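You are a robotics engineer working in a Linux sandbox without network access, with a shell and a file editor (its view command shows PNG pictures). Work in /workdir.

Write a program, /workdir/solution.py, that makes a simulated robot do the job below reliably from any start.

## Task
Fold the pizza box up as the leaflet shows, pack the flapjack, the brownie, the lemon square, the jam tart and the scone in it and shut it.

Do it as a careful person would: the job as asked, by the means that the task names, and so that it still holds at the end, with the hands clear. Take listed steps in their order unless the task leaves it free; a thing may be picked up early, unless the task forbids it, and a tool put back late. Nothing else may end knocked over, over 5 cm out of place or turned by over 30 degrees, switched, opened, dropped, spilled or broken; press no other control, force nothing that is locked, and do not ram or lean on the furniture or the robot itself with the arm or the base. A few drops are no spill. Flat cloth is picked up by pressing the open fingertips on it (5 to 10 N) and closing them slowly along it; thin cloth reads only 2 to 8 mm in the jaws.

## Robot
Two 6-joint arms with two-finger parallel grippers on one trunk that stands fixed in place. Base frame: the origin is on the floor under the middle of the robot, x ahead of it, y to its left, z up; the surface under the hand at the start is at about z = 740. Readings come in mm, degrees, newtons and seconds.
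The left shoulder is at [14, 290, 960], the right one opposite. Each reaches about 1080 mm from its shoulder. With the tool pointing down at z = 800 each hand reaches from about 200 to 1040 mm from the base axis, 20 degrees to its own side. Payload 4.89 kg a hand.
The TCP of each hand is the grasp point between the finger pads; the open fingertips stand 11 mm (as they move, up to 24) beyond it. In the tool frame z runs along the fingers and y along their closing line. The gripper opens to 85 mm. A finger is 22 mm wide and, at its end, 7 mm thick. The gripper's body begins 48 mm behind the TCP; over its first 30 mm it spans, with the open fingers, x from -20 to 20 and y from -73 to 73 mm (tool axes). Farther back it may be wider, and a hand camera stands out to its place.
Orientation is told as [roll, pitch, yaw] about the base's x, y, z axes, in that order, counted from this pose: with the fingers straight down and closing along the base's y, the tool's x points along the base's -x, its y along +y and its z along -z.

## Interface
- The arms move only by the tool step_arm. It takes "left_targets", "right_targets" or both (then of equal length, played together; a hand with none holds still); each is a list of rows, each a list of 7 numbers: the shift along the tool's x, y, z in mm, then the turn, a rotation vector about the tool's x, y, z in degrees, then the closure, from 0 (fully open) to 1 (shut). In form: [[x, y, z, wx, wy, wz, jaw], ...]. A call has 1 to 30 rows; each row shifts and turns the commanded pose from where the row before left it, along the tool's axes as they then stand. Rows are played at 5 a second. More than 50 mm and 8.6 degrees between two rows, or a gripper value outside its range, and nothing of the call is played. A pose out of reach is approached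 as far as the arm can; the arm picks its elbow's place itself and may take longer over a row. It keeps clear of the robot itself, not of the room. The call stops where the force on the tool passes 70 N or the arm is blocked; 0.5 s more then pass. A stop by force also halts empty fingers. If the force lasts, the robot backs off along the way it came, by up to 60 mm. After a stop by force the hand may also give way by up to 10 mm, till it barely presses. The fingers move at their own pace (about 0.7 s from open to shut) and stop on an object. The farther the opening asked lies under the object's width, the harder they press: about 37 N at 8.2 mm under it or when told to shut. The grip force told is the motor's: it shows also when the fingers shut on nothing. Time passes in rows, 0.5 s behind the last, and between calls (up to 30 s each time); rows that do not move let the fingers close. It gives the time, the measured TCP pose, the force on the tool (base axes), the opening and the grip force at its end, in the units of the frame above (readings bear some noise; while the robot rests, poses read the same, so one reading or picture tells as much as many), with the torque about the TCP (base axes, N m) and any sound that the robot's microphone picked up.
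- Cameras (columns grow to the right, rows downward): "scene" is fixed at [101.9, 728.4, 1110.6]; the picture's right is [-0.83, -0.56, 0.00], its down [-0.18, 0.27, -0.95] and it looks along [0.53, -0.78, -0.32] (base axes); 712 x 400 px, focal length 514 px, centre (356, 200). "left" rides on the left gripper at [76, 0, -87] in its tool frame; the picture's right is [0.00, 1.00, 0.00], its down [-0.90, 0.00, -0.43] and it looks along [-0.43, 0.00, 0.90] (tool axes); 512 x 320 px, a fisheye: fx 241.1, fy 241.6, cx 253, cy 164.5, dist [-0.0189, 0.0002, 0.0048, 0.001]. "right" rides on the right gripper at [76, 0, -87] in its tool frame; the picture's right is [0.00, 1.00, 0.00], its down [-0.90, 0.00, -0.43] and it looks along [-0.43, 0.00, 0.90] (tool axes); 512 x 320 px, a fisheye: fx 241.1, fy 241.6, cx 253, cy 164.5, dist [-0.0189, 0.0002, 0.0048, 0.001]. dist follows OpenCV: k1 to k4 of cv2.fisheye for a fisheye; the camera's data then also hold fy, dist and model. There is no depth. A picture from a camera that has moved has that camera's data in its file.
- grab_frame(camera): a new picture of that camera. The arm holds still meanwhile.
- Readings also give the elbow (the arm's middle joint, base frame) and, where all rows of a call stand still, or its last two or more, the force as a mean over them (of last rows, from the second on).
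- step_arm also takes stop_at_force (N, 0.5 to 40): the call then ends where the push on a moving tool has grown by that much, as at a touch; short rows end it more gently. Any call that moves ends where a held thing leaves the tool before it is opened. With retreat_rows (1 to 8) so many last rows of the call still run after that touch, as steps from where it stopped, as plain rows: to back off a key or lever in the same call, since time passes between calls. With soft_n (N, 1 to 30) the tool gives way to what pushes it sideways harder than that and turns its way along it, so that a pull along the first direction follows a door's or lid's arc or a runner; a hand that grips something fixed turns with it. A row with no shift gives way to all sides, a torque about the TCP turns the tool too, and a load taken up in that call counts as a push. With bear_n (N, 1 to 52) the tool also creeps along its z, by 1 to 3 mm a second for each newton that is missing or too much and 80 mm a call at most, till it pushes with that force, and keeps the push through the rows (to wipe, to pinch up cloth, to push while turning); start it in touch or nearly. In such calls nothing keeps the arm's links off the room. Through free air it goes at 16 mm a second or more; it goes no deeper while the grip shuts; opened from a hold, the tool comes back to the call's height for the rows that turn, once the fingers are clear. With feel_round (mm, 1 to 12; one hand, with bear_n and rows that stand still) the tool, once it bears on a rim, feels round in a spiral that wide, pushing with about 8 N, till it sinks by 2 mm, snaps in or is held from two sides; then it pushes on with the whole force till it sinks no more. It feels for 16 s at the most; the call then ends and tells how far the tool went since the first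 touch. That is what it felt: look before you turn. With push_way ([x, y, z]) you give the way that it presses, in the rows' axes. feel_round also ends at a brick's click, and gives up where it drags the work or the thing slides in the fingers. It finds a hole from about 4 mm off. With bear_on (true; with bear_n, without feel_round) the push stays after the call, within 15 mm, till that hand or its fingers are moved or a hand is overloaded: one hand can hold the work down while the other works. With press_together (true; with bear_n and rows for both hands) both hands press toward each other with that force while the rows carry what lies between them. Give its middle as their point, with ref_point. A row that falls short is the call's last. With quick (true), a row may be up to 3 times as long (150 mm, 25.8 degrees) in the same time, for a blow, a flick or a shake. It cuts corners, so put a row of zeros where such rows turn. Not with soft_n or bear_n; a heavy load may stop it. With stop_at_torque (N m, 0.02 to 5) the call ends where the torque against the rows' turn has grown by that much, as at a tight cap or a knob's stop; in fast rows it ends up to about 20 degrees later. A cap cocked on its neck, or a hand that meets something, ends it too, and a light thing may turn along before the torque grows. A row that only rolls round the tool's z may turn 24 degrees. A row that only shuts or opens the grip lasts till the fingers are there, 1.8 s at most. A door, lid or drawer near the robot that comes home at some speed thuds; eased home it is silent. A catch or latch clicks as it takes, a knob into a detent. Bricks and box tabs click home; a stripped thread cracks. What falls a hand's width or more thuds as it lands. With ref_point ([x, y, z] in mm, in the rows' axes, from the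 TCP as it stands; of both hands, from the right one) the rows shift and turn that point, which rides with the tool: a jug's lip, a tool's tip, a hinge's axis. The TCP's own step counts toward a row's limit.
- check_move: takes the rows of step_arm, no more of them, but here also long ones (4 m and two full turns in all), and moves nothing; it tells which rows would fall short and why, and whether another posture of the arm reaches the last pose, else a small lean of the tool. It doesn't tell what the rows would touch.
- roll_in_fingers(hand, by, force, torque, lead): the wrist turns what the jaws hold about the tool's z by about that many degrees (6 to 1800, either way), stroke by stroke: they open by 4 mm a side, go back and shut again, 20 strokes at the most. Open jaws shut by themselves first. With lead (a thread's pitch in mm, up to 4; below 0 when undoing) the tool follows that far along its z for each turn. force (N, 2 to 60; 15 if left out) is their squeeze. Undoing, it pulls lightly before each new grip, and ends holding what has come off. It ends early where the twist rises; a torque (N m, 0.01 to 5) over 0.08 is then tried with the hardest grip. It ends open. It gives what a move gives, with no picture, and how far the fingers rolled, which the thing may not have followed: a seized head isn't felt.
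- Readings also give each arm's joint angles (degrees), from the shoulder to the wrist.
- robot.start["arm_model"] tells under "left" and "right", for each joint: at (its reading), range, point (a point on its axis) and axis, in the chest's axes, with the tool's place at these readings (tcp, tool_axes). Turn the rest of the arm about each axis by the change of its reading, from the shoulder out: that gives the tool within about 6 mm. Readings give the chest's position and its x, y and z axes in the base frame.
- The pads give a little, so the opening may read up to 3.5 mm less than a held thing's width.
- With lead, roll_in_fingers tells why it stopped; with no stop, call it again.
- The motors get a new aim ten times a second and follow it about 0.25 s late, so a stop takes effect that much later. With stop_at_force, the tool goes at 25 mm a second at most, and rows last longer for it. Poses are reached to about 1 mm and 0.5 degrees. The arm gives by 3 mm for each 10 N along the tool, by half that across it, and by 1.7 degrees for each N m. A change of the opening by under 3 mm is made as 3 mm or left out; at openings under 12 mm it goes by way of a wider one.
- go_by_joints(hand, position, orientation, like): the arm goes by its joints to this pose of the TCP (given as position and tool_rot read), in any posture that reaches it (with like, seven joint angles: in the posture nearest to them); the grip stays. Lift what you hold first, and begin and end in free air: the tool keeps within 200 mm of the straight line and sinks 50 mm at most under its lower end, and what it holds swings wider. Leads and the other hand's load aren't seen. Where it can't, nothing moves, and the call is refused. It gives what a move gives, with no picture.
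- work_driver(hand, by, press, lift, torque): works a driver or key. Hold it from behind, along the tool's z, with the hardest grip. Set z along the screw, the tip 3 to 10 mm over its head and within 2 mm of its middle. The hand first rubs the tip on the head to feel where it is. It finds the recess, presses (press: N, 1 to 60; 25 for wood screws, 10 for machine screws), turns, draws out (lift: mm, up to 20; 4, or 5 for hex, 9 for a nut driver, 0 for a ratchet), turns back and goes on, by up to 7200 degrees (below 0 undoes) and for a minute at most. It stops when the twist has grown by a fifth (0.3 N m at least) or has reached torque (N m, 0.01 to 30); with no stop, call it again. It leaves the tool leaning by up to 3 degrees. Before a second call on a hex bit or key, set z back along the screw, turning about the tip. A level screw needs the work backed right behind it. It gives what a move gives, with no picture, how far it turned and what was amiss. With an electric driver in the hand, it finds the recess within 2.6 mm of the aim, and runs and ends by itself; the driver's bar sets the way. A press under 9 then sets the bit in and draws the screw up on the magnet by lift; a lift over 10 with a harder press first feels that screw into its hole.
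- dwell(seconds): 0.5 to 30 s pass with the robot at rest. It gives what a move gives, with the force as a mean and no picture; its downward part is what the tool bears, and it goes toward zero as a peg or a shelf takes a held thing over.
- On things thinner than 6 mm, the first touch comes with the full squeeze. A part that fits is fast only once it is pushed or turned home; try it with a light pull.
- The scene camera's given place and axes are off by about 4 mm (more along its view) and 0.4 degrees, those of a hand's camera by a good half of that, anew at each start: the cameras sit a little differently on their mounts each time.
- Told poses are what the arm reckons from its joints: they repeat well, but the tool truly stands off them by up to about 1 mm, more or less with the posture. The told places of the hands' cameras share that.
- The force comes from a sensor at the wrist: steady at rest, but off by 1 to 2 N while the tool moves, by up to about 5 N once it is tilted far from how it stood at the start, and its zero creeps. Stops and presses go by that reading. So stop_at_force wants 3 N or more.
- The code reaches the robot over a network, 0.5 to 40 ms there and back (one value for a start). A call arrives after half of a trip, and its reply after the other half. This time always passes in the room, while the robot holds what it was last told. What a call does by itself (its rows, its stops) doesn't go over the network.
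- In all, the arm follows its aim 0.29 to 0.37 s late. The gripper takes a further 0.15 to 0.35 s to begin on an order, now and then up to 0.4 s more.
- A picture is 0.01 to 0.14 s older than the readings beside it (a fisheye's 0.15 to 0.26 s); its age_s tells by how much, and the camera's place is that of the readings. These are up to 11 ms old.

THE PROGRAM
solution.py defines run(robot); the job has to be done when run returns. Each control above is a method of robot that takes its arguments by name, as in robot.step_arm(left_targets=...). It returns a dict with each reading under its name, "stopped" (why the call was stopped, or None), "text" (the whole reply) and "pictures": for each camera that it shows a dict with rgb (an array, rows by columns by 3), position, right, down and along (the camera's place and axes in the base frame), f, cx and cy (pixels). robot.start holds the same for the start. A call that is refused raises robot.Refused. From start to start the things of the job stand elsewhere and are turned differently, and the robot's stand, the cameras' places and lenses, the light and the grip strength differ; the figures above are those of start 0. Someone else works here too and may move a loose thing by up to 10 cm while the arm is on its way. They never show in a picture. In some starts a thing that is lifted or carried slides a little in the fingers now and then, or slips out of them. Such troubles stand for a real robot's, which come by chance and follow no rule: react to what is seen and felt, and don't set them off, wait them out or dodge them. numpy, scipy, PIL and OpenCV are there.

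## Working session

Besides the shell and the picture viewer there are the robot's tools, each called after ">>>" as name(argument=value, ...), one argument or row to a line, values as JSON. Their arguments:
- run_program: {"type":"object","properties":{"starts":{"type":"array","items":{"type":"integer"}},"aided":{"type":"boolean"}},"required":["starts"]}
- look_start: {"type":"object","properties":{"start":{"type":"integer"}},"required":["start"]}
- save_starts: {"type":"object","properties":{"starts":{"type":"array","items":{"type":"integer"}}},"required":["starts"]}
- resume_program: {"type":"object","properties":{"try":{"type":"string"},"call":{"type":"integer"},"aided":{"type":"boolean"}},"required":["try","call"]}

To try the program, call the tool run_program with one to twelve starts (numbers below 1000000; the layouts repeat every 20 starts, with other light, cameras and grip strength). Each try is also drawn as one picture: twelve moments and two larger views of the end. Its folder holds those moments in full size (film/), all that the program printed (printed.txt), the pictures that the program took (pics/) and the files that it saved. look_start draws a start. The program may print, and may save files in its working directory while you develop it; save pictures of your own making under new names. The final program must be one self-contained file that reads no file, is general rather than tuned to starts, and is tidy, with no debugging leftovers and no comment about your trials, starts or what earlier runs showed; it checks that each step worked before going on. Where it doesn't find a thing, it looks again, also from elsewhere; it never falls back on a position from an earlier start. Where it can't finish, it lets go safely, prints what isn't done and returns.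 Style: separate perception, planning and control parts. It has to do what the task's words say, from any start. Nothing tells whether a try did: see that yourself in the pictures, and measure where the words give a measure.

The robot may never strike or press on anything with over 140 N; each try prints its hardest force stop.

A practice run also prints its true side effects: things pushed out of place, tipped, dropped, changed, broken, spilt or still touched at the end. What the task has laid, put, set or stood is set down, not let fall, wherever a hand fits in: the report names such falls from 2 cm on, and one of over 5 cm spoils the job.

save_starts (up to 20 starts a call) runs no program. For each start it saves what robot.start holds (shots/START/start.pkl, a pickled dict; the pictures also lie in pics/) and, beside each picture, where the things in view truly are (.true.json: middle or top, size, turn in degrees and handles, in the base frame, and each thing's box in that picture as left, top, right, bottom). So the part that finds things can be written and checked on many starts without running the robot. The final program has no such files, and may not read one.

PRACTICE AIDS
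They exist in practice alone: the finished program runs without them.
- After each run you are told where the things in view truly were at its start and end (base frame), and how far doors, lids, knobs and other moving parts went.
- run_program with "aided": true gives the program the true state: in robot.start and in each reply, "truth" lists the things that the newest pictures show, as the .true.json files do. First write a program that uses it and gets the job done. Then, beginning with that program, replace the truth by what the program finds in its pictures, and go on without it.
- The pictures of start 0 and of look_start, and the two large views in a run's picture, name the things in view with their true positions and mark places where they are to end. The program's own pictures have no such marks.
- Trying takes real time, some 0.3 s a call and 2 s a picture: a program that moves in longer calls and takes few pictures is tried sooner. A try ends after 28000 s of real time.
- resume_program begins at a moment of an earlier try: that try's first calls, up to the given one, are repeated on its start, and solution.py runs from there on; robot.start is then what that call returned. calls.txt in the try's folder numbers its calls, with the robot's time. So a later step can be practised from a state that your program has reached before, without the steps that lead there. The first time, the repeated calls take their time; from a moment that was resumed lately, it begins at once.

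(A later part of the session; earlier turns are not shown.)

View /workdir/w/t.png

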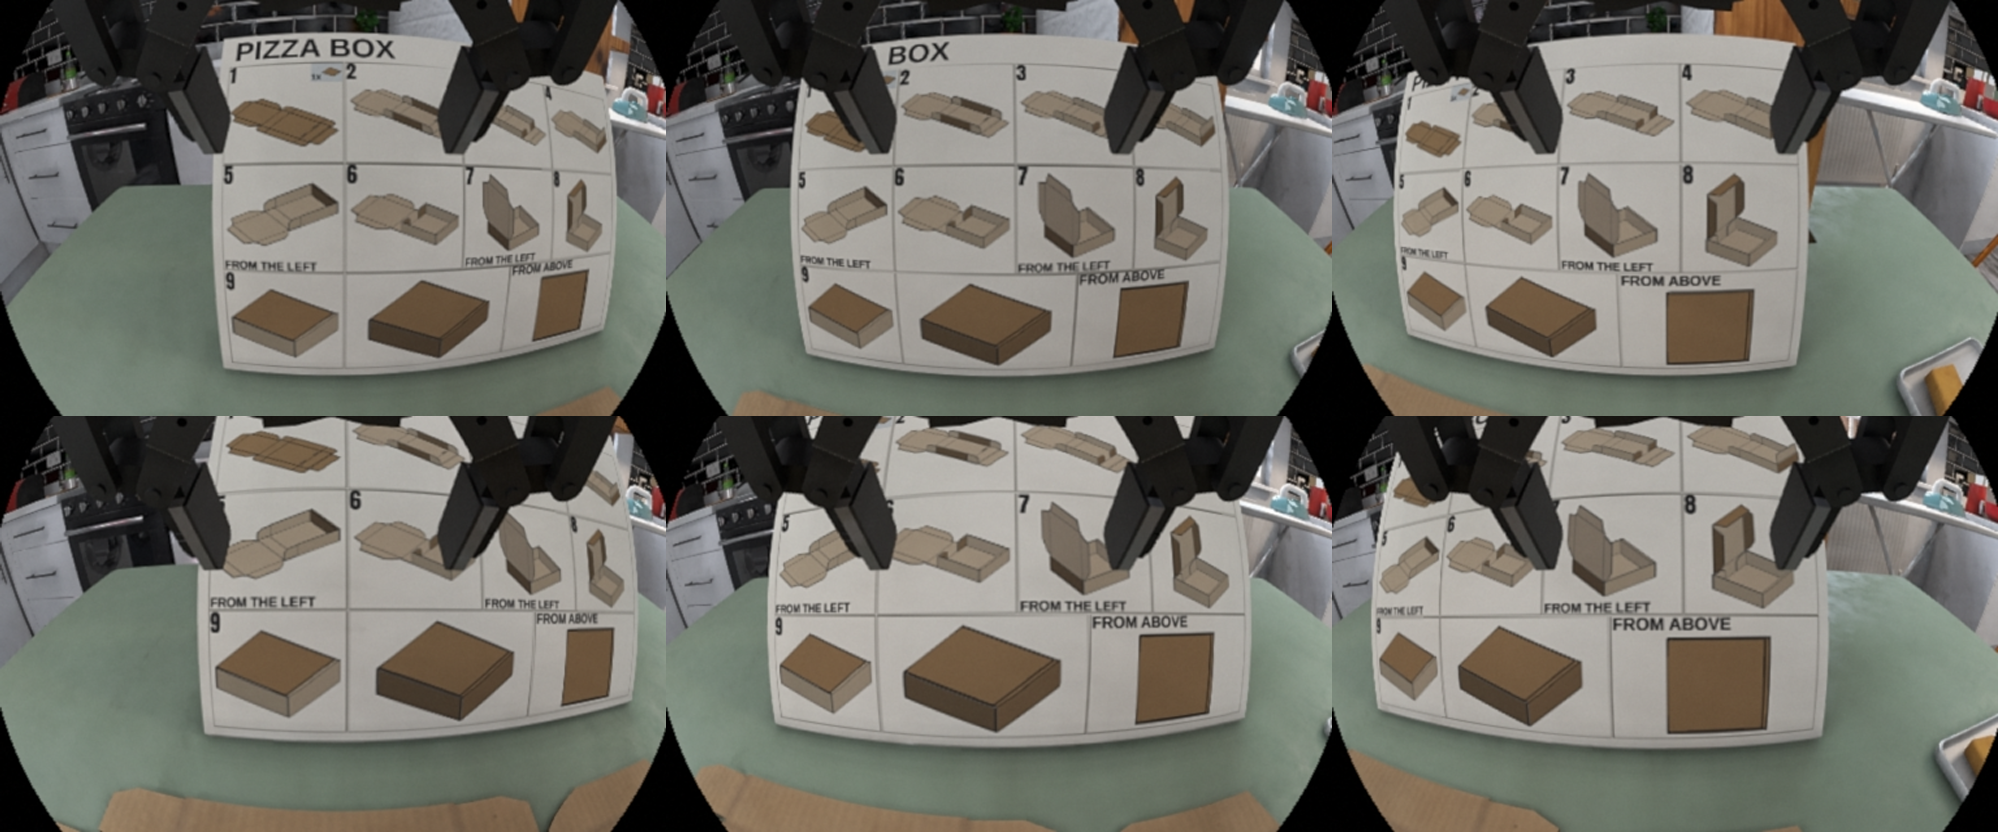

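View /workdir/w/top.png

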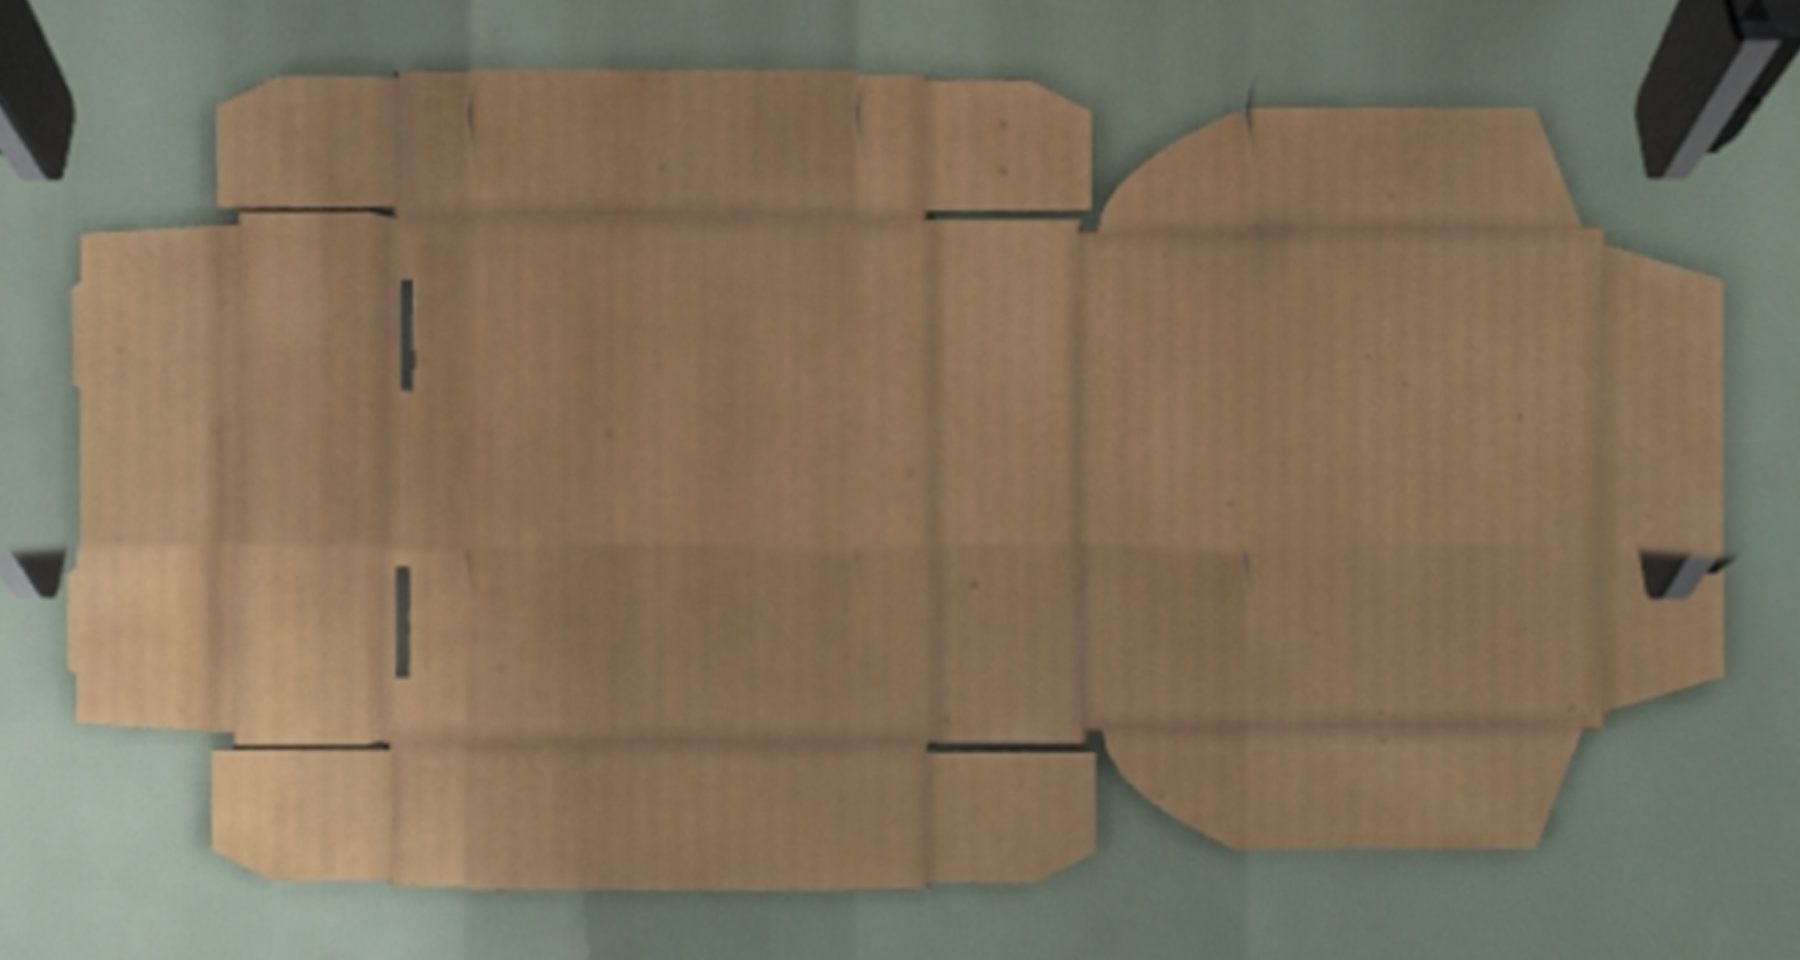

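```bash
cd /workdir
cat > w/lib1.py <<'E'
import numpy as np, cv2, json, pickle
from scipy.spatial.transform import Rotation as Rot
np.set_printoptions(precision=1,suppress=True,linewidth=200)
R0=np.diag([-1.,1.,-1.])
def rpy(r): return Rot.from_euler('xyz',r,degrees=True).as_matrix()@R0
def rot(axis,deg): 
    a=np.array(axis,float); return Rot.from_rotvec(a/np.linalg.norm(a)*np.radians(deg)).as_matrix()
def RX(d): return rot([1,0,0],d)
def RY(d): return rot([0,1,0],d)
def RZ(d): return rot([0,0,1],d)
class Bot:
    def __init__(s,robot):
        s.r=robot; s.last=robot.start; s.n=0
        s.jaw={h:(0. if s.last[h+'_finger_gap']>80 else 1.) for h in ('left','right')}
        s.cmd={h:s.pose(h) for h in ('left','right')}; s.T={}; s.upd()
    def upd(s):
        for t in s.last.get('truth') or []: s.T[t['name'].replace('pizza box ','')]=t
    def ang(s):
        return {t['name'].replace('pizza box ',''):t['now'] for t in s.last.get('truth') or [] if 'now' in t and abs(t['now'])>0.9}
    def pose(s,h): return np.array(s.last[h+'_position'],float), rpy(s.last[h+'_tool_rot'])
    def rows(s,h,p,R,jaw=None,v=45,w=8):
        p0,Ra=s.cmd[h]; jaw=s.jaw[h] if jaw is None else jaw; s.jaw[h]=jaw
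        rv=Rot.from_matrix(Ra.T@R).as_rotvec()
        n=int(max(1,np.ceil(np.linalg.norm(p-p0)/v),np.ceil(np.degrees(np.linalg.norm(rv))/w)))
        out=[]
        for i in range(n):
            Ri=Ra@Rot.from_rotvec(rv*i/n).as_matrix()
            out.append([*map(float,Ri.T@(p-p0)/n),*map(float,np.degrees(rv)/n),jaw])
        s.cmd[h]=(p,R)
        return out
    def play(s,h,rows,**kw):
        for i in range(0,len(rows),30):
            s.last=s.r.step_arm(**{h+'_targets':rows[i:i+30]},**kw); s.upd(); s.n+=1
            if s.last['stopped']: print('STOP',s.last['stopped']); s.cmd[h]=s.pose(h); break
        p,R=s.pose(h); b=s.T.get('pizza box',{})
        print(s.n,h[0],'err',p-s.cmd[h][0],np.degrees(Rot.from_matrix(R@s.cmd[h][1].T).as_rotvec()),'F',s.last[h+'_ft_force'],'gap',s.last[h+'_finger_gap'],'t',s.last['clock'],s.ang(),b.get('centre'),b.get('yaw'),b.get('tilt'))
        return s.last
    def go(s,h,p,R,jaw=None,v=45,w=8,**kw):
        return s.play(h,s.rows(h,np.array(p,float),R,jaw,v,w),**kw)
    def tip(s,h,p,R,jaw=None,L=24,**kw):
        return s.go(h,np.array(p,float)-L*R[:,2],R,jaw,**kw)
    def shot(s,c,name=None):
        o=s.r.grab_frame(camera=c); p=o['pictures'][c]; s.last=o; s.upd(); s.n+=1
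        if name: cv2.imwrite(name+'.png',p['rgb'][...,::-1])
        print(s.n,'shot',c,s.ang())
        return p
E
cat w/lib1.py > solution.py; cat >> solution.py <<'E'
def run(robot):
    b=Bot(robot)
    c=np.array(b.T['pizza box']['centre'])*[1,1,0]+[0,0,740]
    for p in [[-150,0,200],[-50,50,150],[-150,100,100],[-170,0,30]]:
        b.tip('left',c+p,R0,1.)
    b.tip('left',c+[-170,0,30],R0,1.)
    b.tip('left',c+[-170,0,30],R0,1.)
    b.tip('left',c+[-170,0,5],R0,1.)
    b.tip('left',c+[-170,0,-5],R0,1.,v=1,stop_at_force=3)
    print(b.last['text'])
    b.tip('left',c+[-170,0,20],R0,1.)
    Rh=RX(40)@R0
    b.tip('right',c+[-40,-20,100],Rh,0.3)
    b.tip('right',c+[-40,-20,15],Rh,1)
    b.tip('right',c+[-40,-20,0],Rh,1,v=1,stop_at_force=3)
    print(b.last['text'])
    b.play('right',[[0,0,0,0,0,0,1]]*5,bear_n=20,bear_on=True,push_way=[float(v) for v in Rh.T@[0,0,-1]])
    print(b.last['text'])
    b.shot('scene')
    b.tip('left',c+[-152,20,1],R0,1.)
    b.tip('left',c+[-146.5,20,1],R0,1.,v=1)
    b.tip('left',c+[-146,20,1],R0,1.,v=1)
    for a in [3,6,10,15,20,30,40,50]:
        b.tip('left',c+[-86.5-11-48.7*np.cos(np.radians(a)),20,1+48.7*np.sin(np.radians(a))*(1 if a<15 else .7)],R0,1.,v=2)
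    b.shot('scene');b.shot('right');b.shot('left')
E
```

```text
(no output)
```

>>> run_program(
  starts=[14],
  aided=true,
)

```text
start 14: the program ran to its end; ended at 34 s after 28 calls; force stops 0; side effects: bake box is still touched; picture: runs/003_start14/film.png
truly, at the start (base frame, mm): pizza box middle [445.0, 200.0, 741.0], turned -180.0 degrees; flapjack middle [381.0, -394.0, 753.0], turned 111.0 degrees; pizza box inside top [445.0, 198.0, 743.0], turned -180.0 degrees; brownie middle [395.0, -324.0, 754.0], turned 117.0 degrees; lemon square middle [463.0, -345.0, 754.0], turned 123.0 degrees; jam tart middle [478.0, -276.0, 753.0], turned 129.0 degrees; scone middle [546.0, -296.0, 754.0], turned 135.0 degrees; box leaflet middle [730.0, 49.0, 873.0], turned -89.0 degrees; pizza box left back ear middle [555.0, 85.0, 741.0], turned to 0.0 degrees (shut 90.0, open 0.0); pizza box left side middle [556.0, 200.0, 741.0], turned to 0.0 degrees (shut 90.0, open 0.0); pizza box back wall middle [445.0, 84.0, 741.0], turned to -0.0 degrees (shut 90.0, open 0.0); pizza box left lid wing middle [546.0, -30.0, 741.0], turned to 0.0 degrees (shut 90.0, open 0.0); cake tray middle [450.0, -322.0, 746.0], turned -59.0 degrees; pizza box lid middle [445.0, -26.0, 741.0], turned to 0.0 degrees (shut 90.0, open 0.0); pizza box left front ear middle [555.0, 317.0, 741.0], turned to -0.0 degrees (shut 90.0, open 0.0); pizza box right back ear middle [335.0, 85.0, 741.0], turned to 0.0 degrees (shut 90.0, open 0.0)
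truly, at the end (base frame, mm): pizza box middle [445.0, 200.0, 741.0], turned -180.0 degrees; flapjack middle [381.0, -394.0, 753.0], turned 111.0 degrees; pizza box inside top [445.0, 198.0, 743.0], turned -180.0 degrees; brownie middle [395.0, -324.0, 754.0], turned 117.0 degrees; scone middle [546.0, -296.0, 754.0], turned 135.0 degrees; pizza box right side middle [335.0, 200.0, 741.0], turned to 0.0 degrees (shut 90.0, open 0.0); pizza box back wall middle [445.0, 84.0, 741.0], turned to 0.0 degrees (shut 90.0, open 0.0); pizza box right back ear middle [335.0, 84.0, 741.0], turned to 0.0 degrees (shut 90.0, open 0.0); pizza box right front ear middle [335.0, 317.0, 742.0], turned to 0.0 degrees (shut 90.0, open 0.0); pizza box left side middle [556.0, 200.0, 742.0], turned to 0.0 degrees (shut 90.0, open 0.0); pizza box front wall middle [445.0, 316.0, 742.0], turned to -0.0 degrees (shut 90.0, open 0.0); pizza box left back ear middle [556.0, 85.0, 741.0], turned to 0.0 degrees (shut 90.0, open 0.0); pizza box wall top middle [445.0, 343.0, 742.0], turned to -0.0 degrees (shut 90.0, open 0.0); pizza box lid middle [446.0, -26.0, 742.0], turned to -0.0 degrees (shut 90.0, open 0.0); pizza box inner wall middle [445.0, 370.0, 742.0], turned to -0.0 degrees (shut 90.0, open 0.0); pizza box right lid wing middle [345.0, -30.0, 742.0], turned to 0.0 degrees (shut 90.0, open 0.0)
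truly, parts that move: pizza box left back ear turns from 90 (shut) to 0 (open) degrees: 0 at the start, 0 to 0 on the way, 0 at the end; pizza box left side turns from 90 (shut) to 0 (open) degrees: 0 at the start, 0 to 0 on the way, 0 at the end; pizza box back wall turns from 90 (shut) to 0 (open) degrees: -0 at the start, -0 to -0 on the way, 0 at the end; pizza box left lid wing turns from 90 (shut) to 0 (open) degrees: 0 at the start, 0 to 0 on the way, 0 at the end; pizza box lid turns from 90 (shut) to 0 (open) degrees: 0 at the start, 0 to 0 on the way, -0 at the end; pizza box left front ear turns from 90 (shut) to 0 (open) degrees: -0 at the start, -0 to -0 on the way, -0 at the end; pizza box right back ear turns from 90 (shut) to 0 (open) degrees: 0 at the start, 0 to 0 on the way, 0 at the end; pizza box right side turns from 90 (shut) to 0 (open) degrees: 0 at the start, 0 to 0 on the way, 0 at the end
osition: [-0.1, 0.1, 960.0]
chest axes: [[1.0, 0.0, 0.0], [0.0, 1.0, 0.0], [0.0, 0.0, 1.0]]
stopped in row 13 (right hand): the force on the tool changed by as much as was asked; the commanded pose now lies on the row's line, as far along as the tool got
13 r err [ 0.2 -0.1 -0.6] [0.5 0.  0.1] F [-1.7, 1.2, 19.8] gap 0.0 t 21.1 {} [445.0, 200.0, 741.0] -180.0 0
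clock: 21.1
left_position: [274.8, 199.4, 783.9]
left_tool_rot: [0.0, 0.1, 0.0]
left_ft_force: [-0.4, 0.3, -0.2]
left_mean force: [-0.21, 0.14, -0.11]
left_wrist_torque: [-0.06, -0.05, -0.01]
left_finger_gap: 0.0
left_grip_force: 30.8
left_joint angles: [19.8, 2.5, 0.0, 153.6, 156.1, 89.9, 19.9]
left_elbow: [74.9, 407.0, 1385.1]
right_position: [405.2, 165.3, 763.3]
right_tool_rot: [40.9, -0.1, 0.3]
right_ft_force: [-1.7, 1.2, 19.8]
right_mean force: [-1.34, 0.6, 16.87]
right_still pressing with: 20
right_wrist_torque: [0.08, 0.4, 0.11]
right_finger_gap: 0.0
right_grip_force: 32.0
right_joint angles: [36.9, 44.4, 0.0, 113.7, 185.4, 58.3, 44.5]
right_elbow: [293.9, -236.1, 1263.9]
right joints allow a turn about the tool's z of: [130.0, -220.0]
chest position: [-0.4, 0.0, 960.0]
chest axes: [[1.0, 0.0, 0.0004], [0.0, 1.0, 0.0001], [-0.0004, -0.0001, 1.0]]
14 shot scene {}
15 l err [-0.5 -0.1  0.1] [-0.1  0.2  0. ] F [-0.2, -0.2, 0.9] gap 0.0 t 21.9 {} [445.0, 200.0, 741.0] -180.0 0
16 l err [-0.7 -0.6 -0.2] [0.  0.1 0. ] F [-0.7, 0.4, 0.0] gap 0.0 t 23.7 {} [445.0, 200.0, 741.0] -180.0 0
17 l err [-0.5 -0.2  0. ] [0.  0.1 0. ] F [-0.2, 0.0, 0.0] gap 0.0 t 24.5 {} [445.0, 200.0, 741.0] -180.0 0
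18 l err [-0.6 -0.5 -0.2] [0.  0.1 0. ] F [-0.1, 0.3, 0.4] gap 0.0 t 25.6 {} [445.0, 200.0, 741.0] -180.0 0
19 l err [-0.4 -0.1 -0.1] [0.  0.1 0. ] F [-0.3, -0.1, -0.1] gap 0.0 t 26.6 {} [445.0, 200.0, 741.0] -180.0 0
20 l err [-0.5 -0.2  0.1] [0.  0.1 0. ] F [-0.6, -0.2, -0.1] gap 0.0 t 27.6 {} [445.0, 200.0, 741.0] -180.0 0
21 l err [-1.  -0.2 -0.1] [0.  0.1 0. ] F [-0.5, -0.2, 0.1] gap 0.0 t 28.4 {} [445.0, 200.0, 741.0] -180.0 0
22 l err [-1.5 -0.6 -0.1] [0.  0.1 0. ] F [-0.3, 0.1, -0.1] gap 0.0 t 29.4 {} [445.0, 200.0, 741.0] -180.0 0
23 l err [-1.4 -0.5 -0.3] [0.  0.1 0. ] F [-0.4, -0.3, -0.4] gap 0.0 t 30.8 {} [445.0, 200.0, 741.0] -180.0 0
24 l err [-1.1 -0.9 -0.1] [0.  0.1 0. ] F [-0.2, 0.1, -0.5] gap 0.0 t 32.2 {} [445.0, 200.0, 741.0] -180.0 0
25 l err [-0.9 -0.7 -0.7] [0.  0.1 0. ] F [-0.2, 0.0, -0.4] gap 0.0 t 33.6 {} [445.0, 200.0, 741.0] -180.0 0
26 shot scene {}
27 shot right {}
28 shot left {}
```

```bash
cd /workdir; grep -v -E "^(right|left|chest)" runs/003_start14/printed.txt | head -22; grep -E "^left_(pos|ft)" runs/003_start14/printed.txt; ls runs/003_start14/pics runs/003_start14/film
```

```text
1 l err [-0.7  0.2  0.6] [-0.1 -0.1 -0. ] F [0.0, -0.1, 0.2] gap 0.0 t 2.0 {} [445.0, 200.0, 741.0] -180.0 0
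2 l err [-1.1  0.7  0.1] [-0.1  0.3  0. ] F [-0.2, -0.5, 0.0] gap 0.0 t 3.2 {} [445.0, 200.0, 741.0] -180.0 0
3 l err [-0.3  0.1  0. ] [-0.1  0.1  0. ] F [0.5, -0.4, 0.5] gap 0.0 t 4.6 {} [445.0, 200.0, 741.0] -180.0 0
4 l err [-0.5  0.5  0.2] [ 0.2  0.1 -0. ] F [-0.4, 0.4, 0.3] gap 0.0 t 5.8 {} [445.0, 200.0, 741.0] -180.0 0
5 l err [-0.4  0.7  0.4] [0.  0.1 0. ] F [-0.2, 0.0, 0.3] gap 0.0 t 6.6 {} [445.0, 200.0, 741.0] -180.0 0
6 l err [-0.4  0.6  0.4] [0.  0.1 0. ] F [-0.3, 0.5, 0.3] gap 0.0 t 7.4 {} [445.0, 200.0, 741.0] -180.0 0
7 l err [-0.2  0.9 -0.1] [0.  0.2 0. ] F [-0.5, 0.4, 0.8] gap 0.0 t 8.3 {} [445.0, 200.0, 741.0] -180.0 0
STOP stopped in row 7 (left hand): the force on the tool changed by as much as was asked; the commanded pose now lies on the row's line, as far along as the tool got
8 l err [0. 0. 0.] [0. 0. 0.] F [-0.4, -0.2, 0.4] gap 0.0 t 10.2 {} [445.0, 200.0, 741.0] -180.0 0
clock: 10.2
stopped in row 7 (left hand): the force on the tool changed by as much as was asked; the commanded pose now lies on the row's line, as far along as the tool got
9 l err [ 0.3 -0.7  0. ] [-0.1  0.1  0. ] F [-0.5, 0.2, -0.2] gap 0.0 t 11.1 {} [445.0, 200.0, 741.0] -180.0 0
10 r err [-1.   0.   0.5] [-0.3 -0.1  0.3] F [1.3, 1.4, -2.2] gap 59.0 t 14.7 {} [445.0, 200.0, 741.0] -180.0 0
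11 r err [-0.7  0.   0. ] [ 0.3 -0.1  0.2] F [1.1, 1.8, -2.3] gap 0.0 t 16.3 {} [445.0, 200.0, 741.0] -180.0 0
STOP stopped in row 13 (right hand): the force on the tool changed by as much as was asked; the commanded pose now lies on the row's line, as far along as the tool got
12 r err [0. 0. 0.] [0. 0. 0.] F [0.8, 2.4, -1.3] gap 0.0 t 19.5 {} [445.0, 200.0, 741.0] -180.0 0
clock: 19.5
stopped in row 13 (right hand): the force on the tool changed by as much as was asked; the commanded pose now lies on the row's line, as far along as the tool got
13 r err [ 0.2 -0.1 -0.6] [0.5 0.  0.1] F [-1.7, 1.2, 19.8] gap 0.0 t 21.1 {} [445.0, 200.0, 741.0] -180.0 0
clock: 21.1
14 shot scene {}
15 l err [-0.5 -0.1  0.1] [-0.1  0.2  0. ] F [-0.2, -0.2, 0.9] gap 0.0 t 21.9 {} [445.0, 200.0, 741.0] -180.0 0
left_position: [274.5, 200.7, 764.0]
left_ft_force: [-0.4, -0.2, 0.4]
left_position: [275.0, 199.5, 783.8]
left_ft_force: [-0.3, 0.4, -0.4]
left_position: [274.8, 199.4, 783.9]
left_ft_force: [-0.4, 0.3, -0.2]
runs/003_start14/film:
00_0s.png
01_6s.png
02_6s.png
03_11s.png
04_16s.png
05_21s.png
06_21s.png
07_27s.png
08_32s.png
09_34s.png
10_34s.png
11_34s.png

runs/003_start14/pics:
000_left.json
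000_left.png
000_right.json
000_right.png
000_scene.json
000_scene.png
017_scene.json
017_scene.png
031_scene.json
031_scene.png
032_right.json
032_right.png
033_left.json
033_left.png
```

View /workdir/runs/003_start14/film.png

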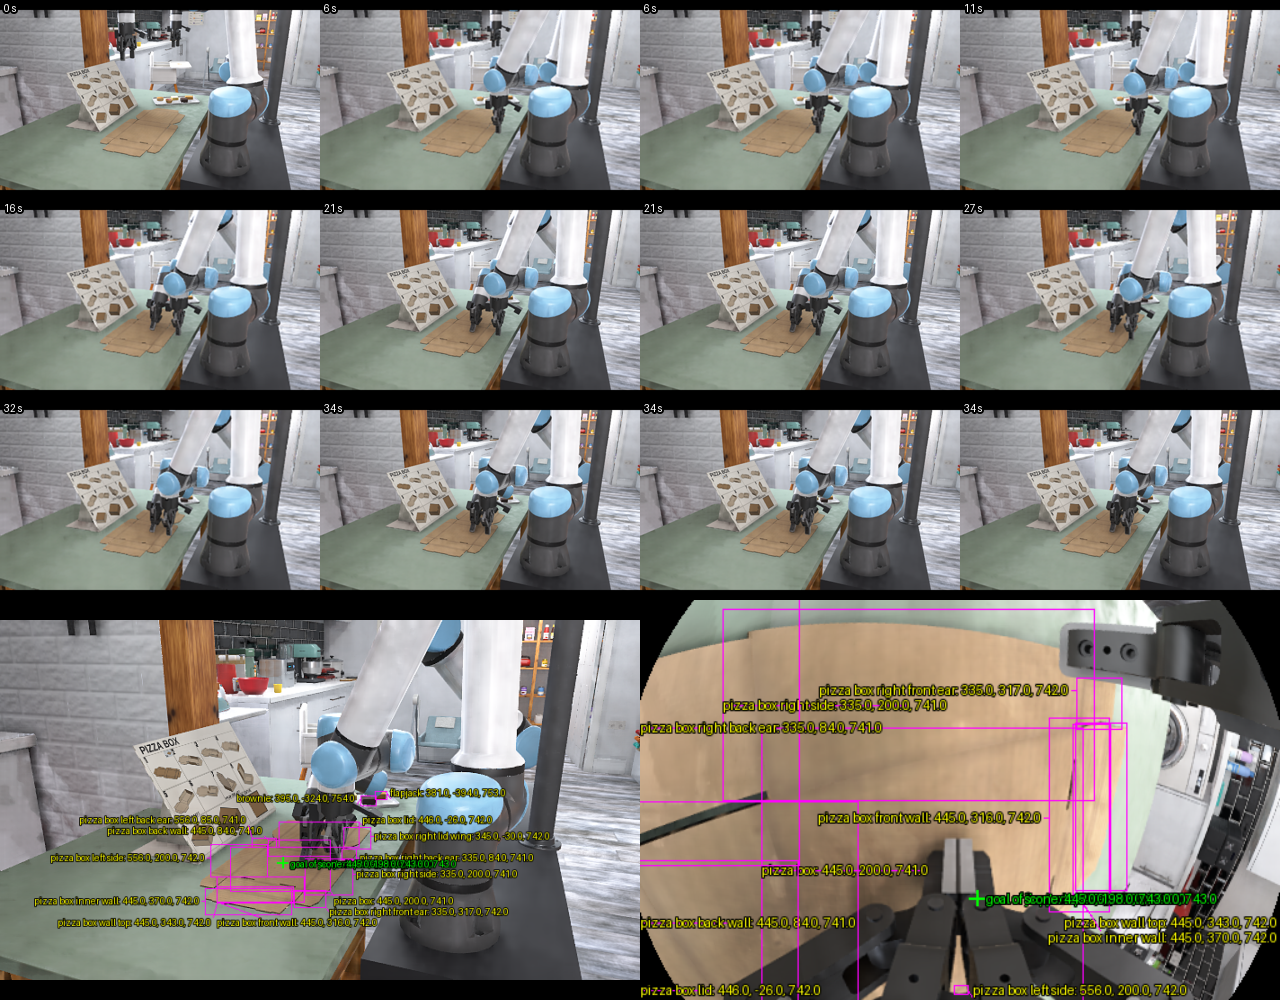

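```bash
cd /workdir; cat w/lib1.py > solution.py; cat >> solution.py <<'E'
def run(robot):
    b=Bot(robot)
    c=np.array(b.T['pizza box']['centre'])*[1,1,0]+[0,0,740]
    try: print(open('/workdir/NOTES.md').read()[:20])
    except Exception as e: print(e)
    b.tip('left',c+[-152,20,0.8],R0,1.)
    b.tip('left',c+[-140,20,0.8],R0,1.,v=1,stop_at_force=3)
    p=b.pose('left')[0]-c; print(p)
    r=-86.5-11-p[0]-1.0
    for a in [0,3,6,10,15,20,30,40]:
        b.tip('left',c+[-86.5-11-r*np.cos(np.radians(a)),20,0.8+r*np.sin(np.radians(a))*(1 if a<15 else .7)],R0,1.,v=2)
    b.shot('right');b.shot('left')
E
```

```text
(no output)
```

>>> resume_program(
  try="003_start14",
  call=14,
  aided=true,
)

```text
start 14: the program ran to its end; ended at 33 s after 12 calls; force stops 0; side effects: bake box is still touched; picture: runs/004_start14/film.png
truly, at the start (base frame, mm): pizza box middle [445.0, 200.0, 741.0], turned -180.0 degrees; flapjack middle [381.0, -394.0, 753.0], turned 111.0 degrees; pizza box inside top [445.0, 198.0, 743.0], turned -180.0 degrees; brownie middle [395.0, -324.0, 754.0], turned 117.0 degrees; lemon square middle [463.0, -345.0, 754.0], turned 123.0 degrees; jam tart middle [478.0, -276.0, 753.0], turned 129.0 degrees; scone middle [546.0, -296.0, 754.0], turned 135.0 degrees; box leaflet middle [730.0, 49.0, 873.0], turned -89.0 degrees; pizza box left back ear middle [555.0, 85.0, 741.0], turned to 0.0 degrees (shut 90.0, open 0.0); pizza box left side middle [556.0, 200.0, 741.0], turned to 0.0 degrees (shut 90.0, open 0.0); pizza box back wall middle [445.0, 84.0, 741.0], turned to -0.0 degrees (shut 90.0, open 0.0); pizza box left lid wing middle [546.0, -30.0, 741.0], turned to 0.0 degrees (shut 90.0, open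 0.0); cake tray middle [450.0, -322.0, 746.0], turned -59.0 degrees; pizza box lid middle [445.0, -26.0, 741.0], turned to 0.0 degrees (shut 90.0, open 0.0); pizza box left front ear middle [555.0, 317.0, 741.0], turned to -0.0 degrees (shut 90.0, open 0.0); pizza box right back ear middle [335.0, 85.0, 741.0], turned to 0.0 degrees (shut 90.0, open 0.0)
truly, at the end (base frame, mm): pizza box middle [445.0, 200.0, 741.0], turned -180.0 degrees; flapjack middle [381.0, -394.0, 753.0], turned 111.0 degrees; pizza box inside top [445.0, 198.0, 743.0], turned -180.0 degrees; brownie middle [395.0, -324.0, 754.0], turned 117.0 degrees; scone middle [546.0, -296.0, 754.0], turned 135.0 degrees; pizza box right side middle [335.0, 200.0, 742.0], turned to 1.0 degrees (shut 90.0, open 0.0); pizza box back wall middle [445.0, 84.0, 741.0], turned to 0.0 degrees (shut 90.0, open 0.0); pizza box right back ear middle [335.0, 84.0, 742.0], turned to 0.0 degrees (shut 90.0, open 0.0); pizza box right front ear middle [335.0, 317.0, 742.0], turned to 0.0 degrees (shut 90.0, open 0.0); pizza box left side middle [556.0, 200.0, 742.0], turned to 0.0 degrees (shut 90.0, open 0.0); pizza box front wall middle [445.0, 316.0, 742.0], turned to -0.0 degrees (shut 90.0, open 0.0); pizza box left back ear middle [556.0, 85.0, 741.0], turned to 0.0 degrees (shut 90.0, open 0.0); pizza box wall top middle [445.0, 343.0, 742.0], turned to -0.0 degrees (shut 90.0, open 0.0); pizza box lid middle [446.0, -26.0, 742.0], turned to -0.0 degrees (shut 90.0, open 0.0); pizza box right lid wing middle [345.0, -30.0, 742.0], turned to 0.0 degrees (shut 90.0, open 0.0); pizza box inner wall middle [445.0, 370.0, 742.0], turned to -0.0 degrees (shut 90.0, open 0.0)
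truly, parts that move: pizza box left back ear turns from 90 (shut) to 0 (open) degrees: 0 at the start, 0 to 0 on the way, 0 at the end; pizza box left side turns from 90 (shut) to 0 (open) degrees: 0 at the start, 0 to 0 on the way, 0 at the end; pizza box back wall turns from 90 (shut) to 0 (open) degrees: -0 at the start, -0 to -0 on the way, 0 at the end; pizza box left lid wing turns from 90 (shut) to 0 (open) degrees: 0 at the start, 0 to 0 on the way, 0 at the end; pizza box lid turns from 90 (shut) to 0 (open) degrees: 0 at the start, 0 to 0 on the way, -0 at the end; pizza box left front ear turns from 90 (shut) to 0 (open) degrees: -0 at the start, -0 to -0 on the way, 0 at the end; pizza box right back ear turns from 90 (shut) to 0 (open) degrees: 0 at the start, 0 to 0 on the way, 0 at the end; pizza box right side turns from 90 (shut) to 0 (open) degrees: 0 at the start, 0 to 1 on the way, 1 at the end
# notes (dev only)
L
1 l err [-0.7 -0.2  0.4] [-0.1  0.2  0. ] F [0.0, -0.4, 0.6] gap 0.0 t 21.9 {} [445.0, 200.0, 741.0] -180.0 0
STOP stopped in row 10 (left hand): the force on the tool changed by as much as was asked; the commanded pose now lies on the row's line, as far along as the tool got
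2 l err [0. 0. 0.] [0. 0. 0.] F [-0.5, 0.2, 0.1] gap 0.0 t 24.3 {} [445.0, 200.0, 741.0] -180.0 0
[-145.6   20.2   25.1]
3 l err [-0.8 -0.3 -0.6] [0.  0.2 0. ] F [-3.6, 0.4, 1.2] gap 0.0 t 25.1 {} [445.0, 200.0, 741.0] -180.0 0
4 l err [-1.1 -0.2 -1.2] [0.  0.2 0. ] F [-3.3, 0.0, -0.1] gap 0.0 t 26.1 {} [445.0, 200.0, 741.0] -180.0 0
5 l err [ 0.1 -0.7 -0.4] [0.  0.1 0. ] F [-0.1, -0.1, -0.3] gap 0.0 t 27.2 {'right side': 1.0} [445.0, 200.0, 741.0] -180.0 0
6 l err [ 0.1 -0.6  0.1] [0.  0.1 0. ] F [-0.3, -0.2, -0.3] gap 0.0 t 28.2 {'right side': 1.0} [445.0, 200.0, 741.0] -180.0 0
7 l err [-0.1 -0.3 -0.2] [0.  0.1 0. ] F [0.0, -0.4, -0.2] gap 0.0 t 29.0 {'right side': 1.0} [445.0, 200.0, 741.0] -180.0 0
8 l err [-0.5  0.  -0.6] [0.  0.1 0. ] F [0.2, 0.1, -0.4] gap 0.0 t 30.0 {'right side': 1.0} [445.0, 200.0, 741.0] -180.0 0
9 l err [ 0.2  0.  -0.7] [0.  0.1 0. ] F [0.2, 0.0, 0.1] gap 0.0 t 31.4 {'right side': 1.0} [445.0, 200.0, 741.0] -180.0 0
10 l err [ 0.3 -0.5 -0.7] [0.  0.1 0. ] F [-0.4, -0.1, 0.1] gap 0.0 t 32.8 {'right side': 1.0} [445.0, 200.0, 741.0] -180.0 0
11 shot right {'right side': 1.0}
12 shot left {'right side': 1.0}
```

```bash
cd /workdir; cat w/lib1.py > solution.py; cat >> solution.py <<'E'
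def run(robot):
    b=Bot(robot)
    c=np.array(b.T['pizza box']['centre'])*[1,1,0]+[0,0,740]
    b.tip('left',c+[-152,20,0.3],R0,1.)
    b.tip('left',c+[-140,20,0.3],R0,1.,v=1,stop_at_force=3)
    p=b.pose('left')[0]-c; print(p)
    r=-86.5-11-p[0]-3.0
    for a in [0,1,2,3,4,6,8,10,15,20,25,30]:
        b.tip('left',c+[-86.5-11-r*np.cos(np.radians(a)),20,0.3+r*np.sin(np.radians(a))],R0,1.,v=2)
    b.shot('right');b.shot('left')
E
```

```text
(no output)
```

>>> resume_program(
  try="003_start14",
  call=14,
  aided=true,
)

```text
start 14: the program ran to its end; ended at 35 s after 16 calls; force stops 0; side effects: bake box is still touched; picture: runs/005_start14/film.png
truly, at the start (base frame, mm): pizza box middle [445.0, 200.0, 741.0], turned -180.0 degrees; flapjack middle [381.0, -394.0, 753.0], turned 111.0 degrees; pizza box inside top [445.0, 198.0, 743.0], turned -180.0 degrees; brownie middle [395.0, -324.0, 754.0], turned 117.0 degrees; lemon square middle [463.0, -345.0, 754.0], turned 123.0 degrees; jam tart middle [478.0, -276.0, 753.0], turned 129.0 degrees; scone middle [546.0, -296.0, 754.0], turned 135.0 degrees; box leaflet middle [730.0, 49.0, 873.0], turned -89.0 degrees; pizza box left back ear middle [555.0, 85.0, 741.0], turned to 0.0 degrees (shut 90.0, open 0.0); pizza box left side middle [556.0, 200.0, 741.0], turned to 0.0 degrees (shut 90.0, open 0.0); pizza box back wall middle [445.0, 84.0, 741.0], turned to -0.0 degrees (shut 90.0, open 0.0); pizza box left lid wing middle [546.0, -30.0, 741.0], turned to 0.0 degrees (shut 90.0, open 0.0); cake tray middle [450.0, -322.0, 746.0], turned -59.0 degrees; pizza box lid middle [445.0, -26.0, 741.0], turned to 0.0 degrees (shut 90.0, open 0.0); pizza box left front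 ear middle [555.0, 317.0, 741.0], turned to -0.0 degrees (shut 90.0, open 0.0); pizza box right back ear middle [335.0, 85.0, 741.0], turned to 0.0 degrees (shut 90.0, open 0.0)
truly, at the end (base frame, mm): pizza box middle [446.0, 200.0, 741.0], turned 180.0 degrees; flapjack middle [381.0, -394.0, 753.0], turned 111.0 degrees; pizza box inside top [446.0, 198.0, 743.0], turned 180.0 degrees; brownie middle [395.0, -324.0, 754.0], turned 117.0 degrees; scone middle [546.0, -296.0, 754.0], turned 135.0 degrees; pizza box right side middle [335.0, 200.0, 742.0], turned to 1.3 degrees (shut 90.0, open 0.0); pizza box back wall middle [446.0, 84.0, 742.0], turned to 0.0 degrees (shut 90.0, open 0.0); pizza box right back ear middle [335.0, 85.0, 742.0], turned to 0.0 degrees (shut 90.0, open 0.0); pizza box right front ear middle [336.0, 317.0, 742.0], turned to 0.0 degrees (shut 90.0, open 0.0); pizza box left side middle [557.0, 199.0, 742.0], turned to 0.0 degrees (shut 90.0, open 0.0); pizza box front wall middle [446.0, 315.0, 742.0], turned to 0.0 degrees (shut 90.0, open 0.0); pizza box left back ear middle [556.0, 84.0, 741.0], turned to 0.0 degrees (shut 90.0, open 0.0); pizza box wall top middle [446.0, 343.0, 742.0], turned to -0.0 degrees (shut 90.0, open 0.0); pizza box lid middle [446.0, -27.0, 742.0], turned to -0.0 degrees (shut 90.0, open 0.0); pizza box right lid wing middle [345.0, -30.0, 742.0], turned to 0.0 degrees (shut 90.0, open 0.0); pizza box inner wall middle [446.0, 370.0, 742.0], turned to -0.0 degrees (shut 90.0, open 0.0)
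truly, parts that move: pizza box left back ear turns from 90 (shut) to 0 (open) degrees: 0 at the start, 0 to 0 on the way, 0 at the end; pizza box left side turns from 90 (shut) to 0 (open) degrees: 0 at the start, 0 to 0 on the way, 0 at the end; pizza box back wall turns from 90 (shut) to 0 (open) degrees: -0 at the start, -0 to -0 on the way, 0 at the end; pizza box left lid wing turns from 90 (shut) to 0 (open) degrees: 0 at the start, 0 to 0 on the way, 0 at the end; pizza box lid turns from 90 (shut) to 0 (open) degrees: 0 at the start, 0 to 0 on the way, -0 at the end; pizza box left front ear turns from 90 (shut) to 0 (open) degrees: -0 at the start, -0 to -0 on the way, 0 at the end; pizza box right back ear turns from 90 (shut) to 0 (open) degrees: 0 at the start, 0 to 0 on the way, 0 at the end; pizza box right side turns from 90 (shut) to 0 (open) degrees: 0 at the start, 0 to 2.4 on the way, 1.3 at the end
1 l err [-0.3  0.3 -0.2] [-0.1  0.2  0. ] F [-0.2, 0.1, 0.9] gap 0.0 t 21.9 {} [445.0, 200.0, 741.0] -180.0 0
STOP stopped in row 10 (left hand): the force on the tool changed by as much as was asked; the commanded pose now lies on the row's line, as far along as the tool got
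2 l err [0. 0. 0.] [0. 0. 0.] F [-0.6, -0.1, 0.0] gap 0.0 t 24.4 {} [445.0, 200.0, 741.0] -180.0 0
[-145.7   20.    24.7]
3 l err [-2.4  0.  -0.3] [0.  0.5 0. ] F [-8.2, 0.0, 1.5] gap 0.0 t 25.4 {} [445.0, 200.0, 741.0] -180.0 0
4 l err [-2.2  0.  -1.1] [0.  0.5 0. ] F [-7.8, 0.6, 2.1] gap 0.0 t 26.2 {} [446.0, 200.0, 741.0] 180.0 0
5 l err [-1.9  0.1 -1.4] [0.  0.5 0. ] F [-6.1, 1.3, -0.7] gap 0.0 t 27.0 {} [446.0, 200.0, 741.0] 180.0 0
6 l err [-1.9  0.  -1.2] [0.  0.5 0. ] F [-6.0, 1.2, -0.9] gap 0.0 t 27.8 {'right side': 1.7} [446.0, 200.0, 741.0] 180.0 0
7 l err [-1.7  0.  -1.5] [0.  0.5 0. ] F [-5.9, 1.1, -0.9] gap 0.0 t 28.6 {'right side': 2.4} [446.0, 200.0, 741.0] 180.0 0
8 l err [-1.8 -0.3 -1. ] [0.  0.5 0. ] F [-5.7, 0.0, 0.2] gap 0.0 t 29.4 {'right side': 2.0} [446.0, 200.0, 741.0] 180.0 0
9 l err [-0.  -0.5 -0.3] [0.  0.1 0. ] F [-0.4, -0.1, 0.1] gap 0.0 t 30.2 {'right side': 1.3} [446.0, 200.0, 741.0] 180.0 0
10 l err [ 0.3 -0.2 -0.8] [0.  0.1 0. ] F [0.1, 0.0, -0.2] gap 0.0 t 31.0 {'right side': 1.3} [446.0, 200.0, 741.0] 180.0 0
11 l err [0.2 0.  0.1] [0.  0.1 0. ] F [-0.1, -0.4, -0.1] gap 0.0 t 32.0 {'right side': 1.3} [446.0, 200.0, 741.0] 180.0 0
12 l err [-0.2  0.3 -0.2] [0.  0.1 0. ] F [-0.4, 0.3, -0.2] gap 0.0 t 33.1 {'right side': 1.3} [446.0, 200.0, 741.0] 180.0 0
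13 l err [ 0.6  0.  -0.4] [0.  0.1 0. ] F [-0.4, 0.2, -0.1] gap 0.0 t 34.1 {'right side': 1.3} [446.0, 200.0, 741.0] 180.0 0
14 l err [ 0.   0.7 -0.3] [0.  0.1 0. ] F [-0.2, 0.0, -0.1] gap 0.0 t 35.1 {'right side': 1.3} [446.0, 200.0, 741.0] 180.0 0
15 shot right {'right side': 1.3}
16 shot left {'right side': 1.3}
```

```bash
cd /workdir; cat w/lib1.py > solution.py; cat >> solution.py <<'E'
def look(b,h,cam,at,up,name):
    al=np.array(at,float)-cam; al/=np.linalg.norm(al)
    dn=-np.array(up,float); dn-=al*(dn@al); dn/=np.linalg.norm(dn); rt=np.cross(dn,al)
    C=np.array([[0,1,0],[-.9026,0,-.4304],[-.4304,0,.9026]])
    R=np.array([rt,dn,al]).T@C
    b.go(h,np.array(cam)-R@[76,0,-87],R)
    p=b.shot(h); pickle.dump((p,b.pose('left')),open(name+'.pkl','wb'))
def run(robot):
    b=Bot(robot)
    P=np.array([450,50,1000.])
    b.go('left',P,R0,1.)
    b.go('right',[450,-250,1000],R0,0.)
    at=P+[0,0,15]
    look(b,'right',at+[0,-210,0],at,[0,0,-1],'g0') if 0 else None
    k=0
    for yaw,jaw in [(0,1),(90,1),(90,.5),(90,0),(0,0)]:
        b.go('left',P,RZ(yaw)@R0,jaw)
        b.go('left',P,RZ(yaw)@R0,jaw)
        if k==0: look(b,'right',at+[0,-190,0],at,[-1,0,0],'g0')
        else:
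            p=b.shot('right'); pickle.dump((p,b.pose('left')),open(f'g{k}.pkl','wb'))
        k+=1
E
```

```text
(no output)
```

>>> run_program(
  starts=[14],
)

```text
start 14: the program crashed; ended at 8 s after 6 calls; force stops 0; side effects: none; picture: runs/006_start14/film.png
truly, at the start (base frame, mm): pizza box middle [445.0, 200.0, 741.0], turned -180.0 degrees; flapjack middle [381.0, -394.0, 753.0], turned 111.0 degrees; pizza box inside top [445.0, 198.0, 743.0], turned -180.0 degrees; brownie middle [395.0, -324.0, 754.0], turned 117.0 degrees; lemon square middle [463.0, -345.0, 754.0], turned 123.0 degrees; jam tart middle [478.0, -276.0, 753.0], turned 129.0 degrees; scone middle [546.0, -296.0, 754.0], turned 135.0 degrees; box leaflet middle [730.0, 49.0, 873.0], turned -89.0 degrees; pizza box left back ear middle [555.0, 85.0, 741.0], turned to 0.0 degrees (shut 90.0, open 0.0); pizza box left side middle [556.0, 200.0, 741.0], turned to 0.0 degrees (shut 90.0, open 0.0); pizza box back wall middle [445.0, 84.0, 741.0], turned to -0.0 degrees (shut 90.0, open 0.0); pizza box left lid wing middle [546.0, -30.0, 741.0], turned to 0.0 degrees (shut 90.0, open 0.0); cake tray middle [450.0, -322.0, 746.0], turned -59.0 degrees; pizza box lid middle [445.0, -26.0, 741.0], turned to 0.0 degrees (shut 90.0, open 0.0); pizza box left front ear middle [555.0, 317.0, 741.0], turned to -0.0 degrees (shut 90.0, open 0.0); pizza box right back ear middle [335.0, 85.0, 741.0], turned to 0.0 degrees (shut 90.0, open 0.0)
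truly, at the end (base frame, mm): pizza box middle [445.0, 200.0, 741.0], turned -180.0 degrees; flapjack middle [381.0, -394.0, 753.0], turned 111.0 degrees; pizza box inside top [445.0, 198.0, 743.0], turned -180.0 degrees; brownie middle [395.0, -324.0, 754.0], turned 117.0 degrees; lemon square middle [463.0, -345.0, 754.0], turned 123.0 degrees; jam tart middle [478.0, -276.0, 753.0], turned 129.0 degrees; scone middle [546.0, -296.0, 754.0], turned 135.0 degrees; pizza box back wall middle [445.0, 84.0, 741.0], turned to -0.0 degrees (shut 90.0, open 0.0); pizza box lid middle [445.0, -26.0, 741.0], turned to 0.0 degrees (shut 90.0, open 0.0); pizza box left back ear middle [555.0, 85.0, 741.0], turned to 0.0 degrees (shut 90.0, open 0.0); pizza box left lid wing middle [546.0, -30.0, 741.0], turned to 0.0 degrees (shut 90.0, open 0.0); pizza box right back ear middle [335.0, 85.0, 741.0], turned to 0.0 degrees (shut 90.0, open 0.0); pizza box right lid wing middle [344.0, -30.0, 741.0], turned to 0.0 degrees (shut 90.0, open 0.0); pizza box lid flap middle [445.0, -132.0, 741.0], turned to 0.0 degrees (shut 90.0, open 0.0); pizza box left side middle [556.0, 200.0, 741.0], turned to 0.0 degrees (shut 90.0, open 0.0); box leaflet middle [730.0, 49.0, 873.0], turned -89.0 degrees
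truly, parts that move: pizza box left back ear turns from 90 (shut) to 0 (open) degrees: 0 at the start, 0 to 0 on the way, 0 at the end; pizza box left side turns from 90 (shut) to 0 (open) degrees: 0 at the start, 0 to 0 on the way, 0 at the end; pizza box back wall turns from 90 (shut) to 0 (open) degrees: -0 at the start, -0 to -0 on the way, -0 at the end; pizza box left lid wing turns from 90 (shut) to 0 (open) degrees: 0 at the start, 0 to 0 on the way, 0 at the end; pizza box lid turns from 90 (shut) to 0 (open) degrees: 0 at the start, 0 to 0 on the way, 0 at the end; pizza box left front ear turns from 90 (shut) to 0 (open) degrees: -0 at the start, -0 to -0 on the way, -0 at the end; pizza box right back ear turns from 90 (shut) to 0 (open) degrees: 0 at the start, 0 to 0 on the way, 0 at the end; pizza box right lid wing turns from 90 (shut) to 0 (open) degrees: 0 at the start, 0 to 0 on the way, 0 at the end
1 l err [ 0.2  0.  -0.4] [-0.1 -0.2  0.1] F [0.1, 0.0, 0.3] gap 0.0 t 2.1 {} None None None
2 r err [-0.4  0.1 -0.1] [-0.2  0.   0. ] F [-0.5, 0.0, 0.4] gap 85.3 t 3.7 {} None None None
3 l err [ 0.2  0.  -0.4] [-0.1 -0.2  0.1] F [0.0, 0.4, 0.3] gap 0.0 t 4.5 {} None None None
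4 l err [ 0.2  0.  -0.4] [-0.1 -0.2  0.1] F [-0.4, 0.2, 0.2] gap 0.0 t 5.3 {} None None None
5 r err [0.3 0.2 0.1] [-0.1 -0.2 -0.1] F [3.9, 2.2, -3.2] gap 85.3 t 8.3 {} None None None
6 shot right {}
Traceback (most recent call last):
  File "solution.py", line 65, in run
    if k==0: look(b,'right',at+[0,-190,0],at,[-1,0,0],'g0')
             ~~~~^^^^^^^^^^^^^^^^^^^^^^^^^^^^^^^^^^^^^^^^^^
  File "solution.py", line 53, in look
    p=b.shot(h); pickle.dump((p,b.pose('left')),open(name+'.pkl','wb'))
                                ~~~~~~^^^^^^^^
  File "solution.py", line 20, in pose
    def pose(s,h): return np.array(s.last[h+'_position'],float), rpy(s.last[h+'_tool_rot'])
                                   ~~~~~~^^^^^^^^^^^^^^^
KeyError: 'left_position'
```

```bash
cd /workdir; sed -i "s/p=o\['pictures'\]\[c\]; s.last=o;/p=o['pictures'][c]; s.last={**s.last,**o};/" w/lib1.py solution.py
```

```text
(no output)
```

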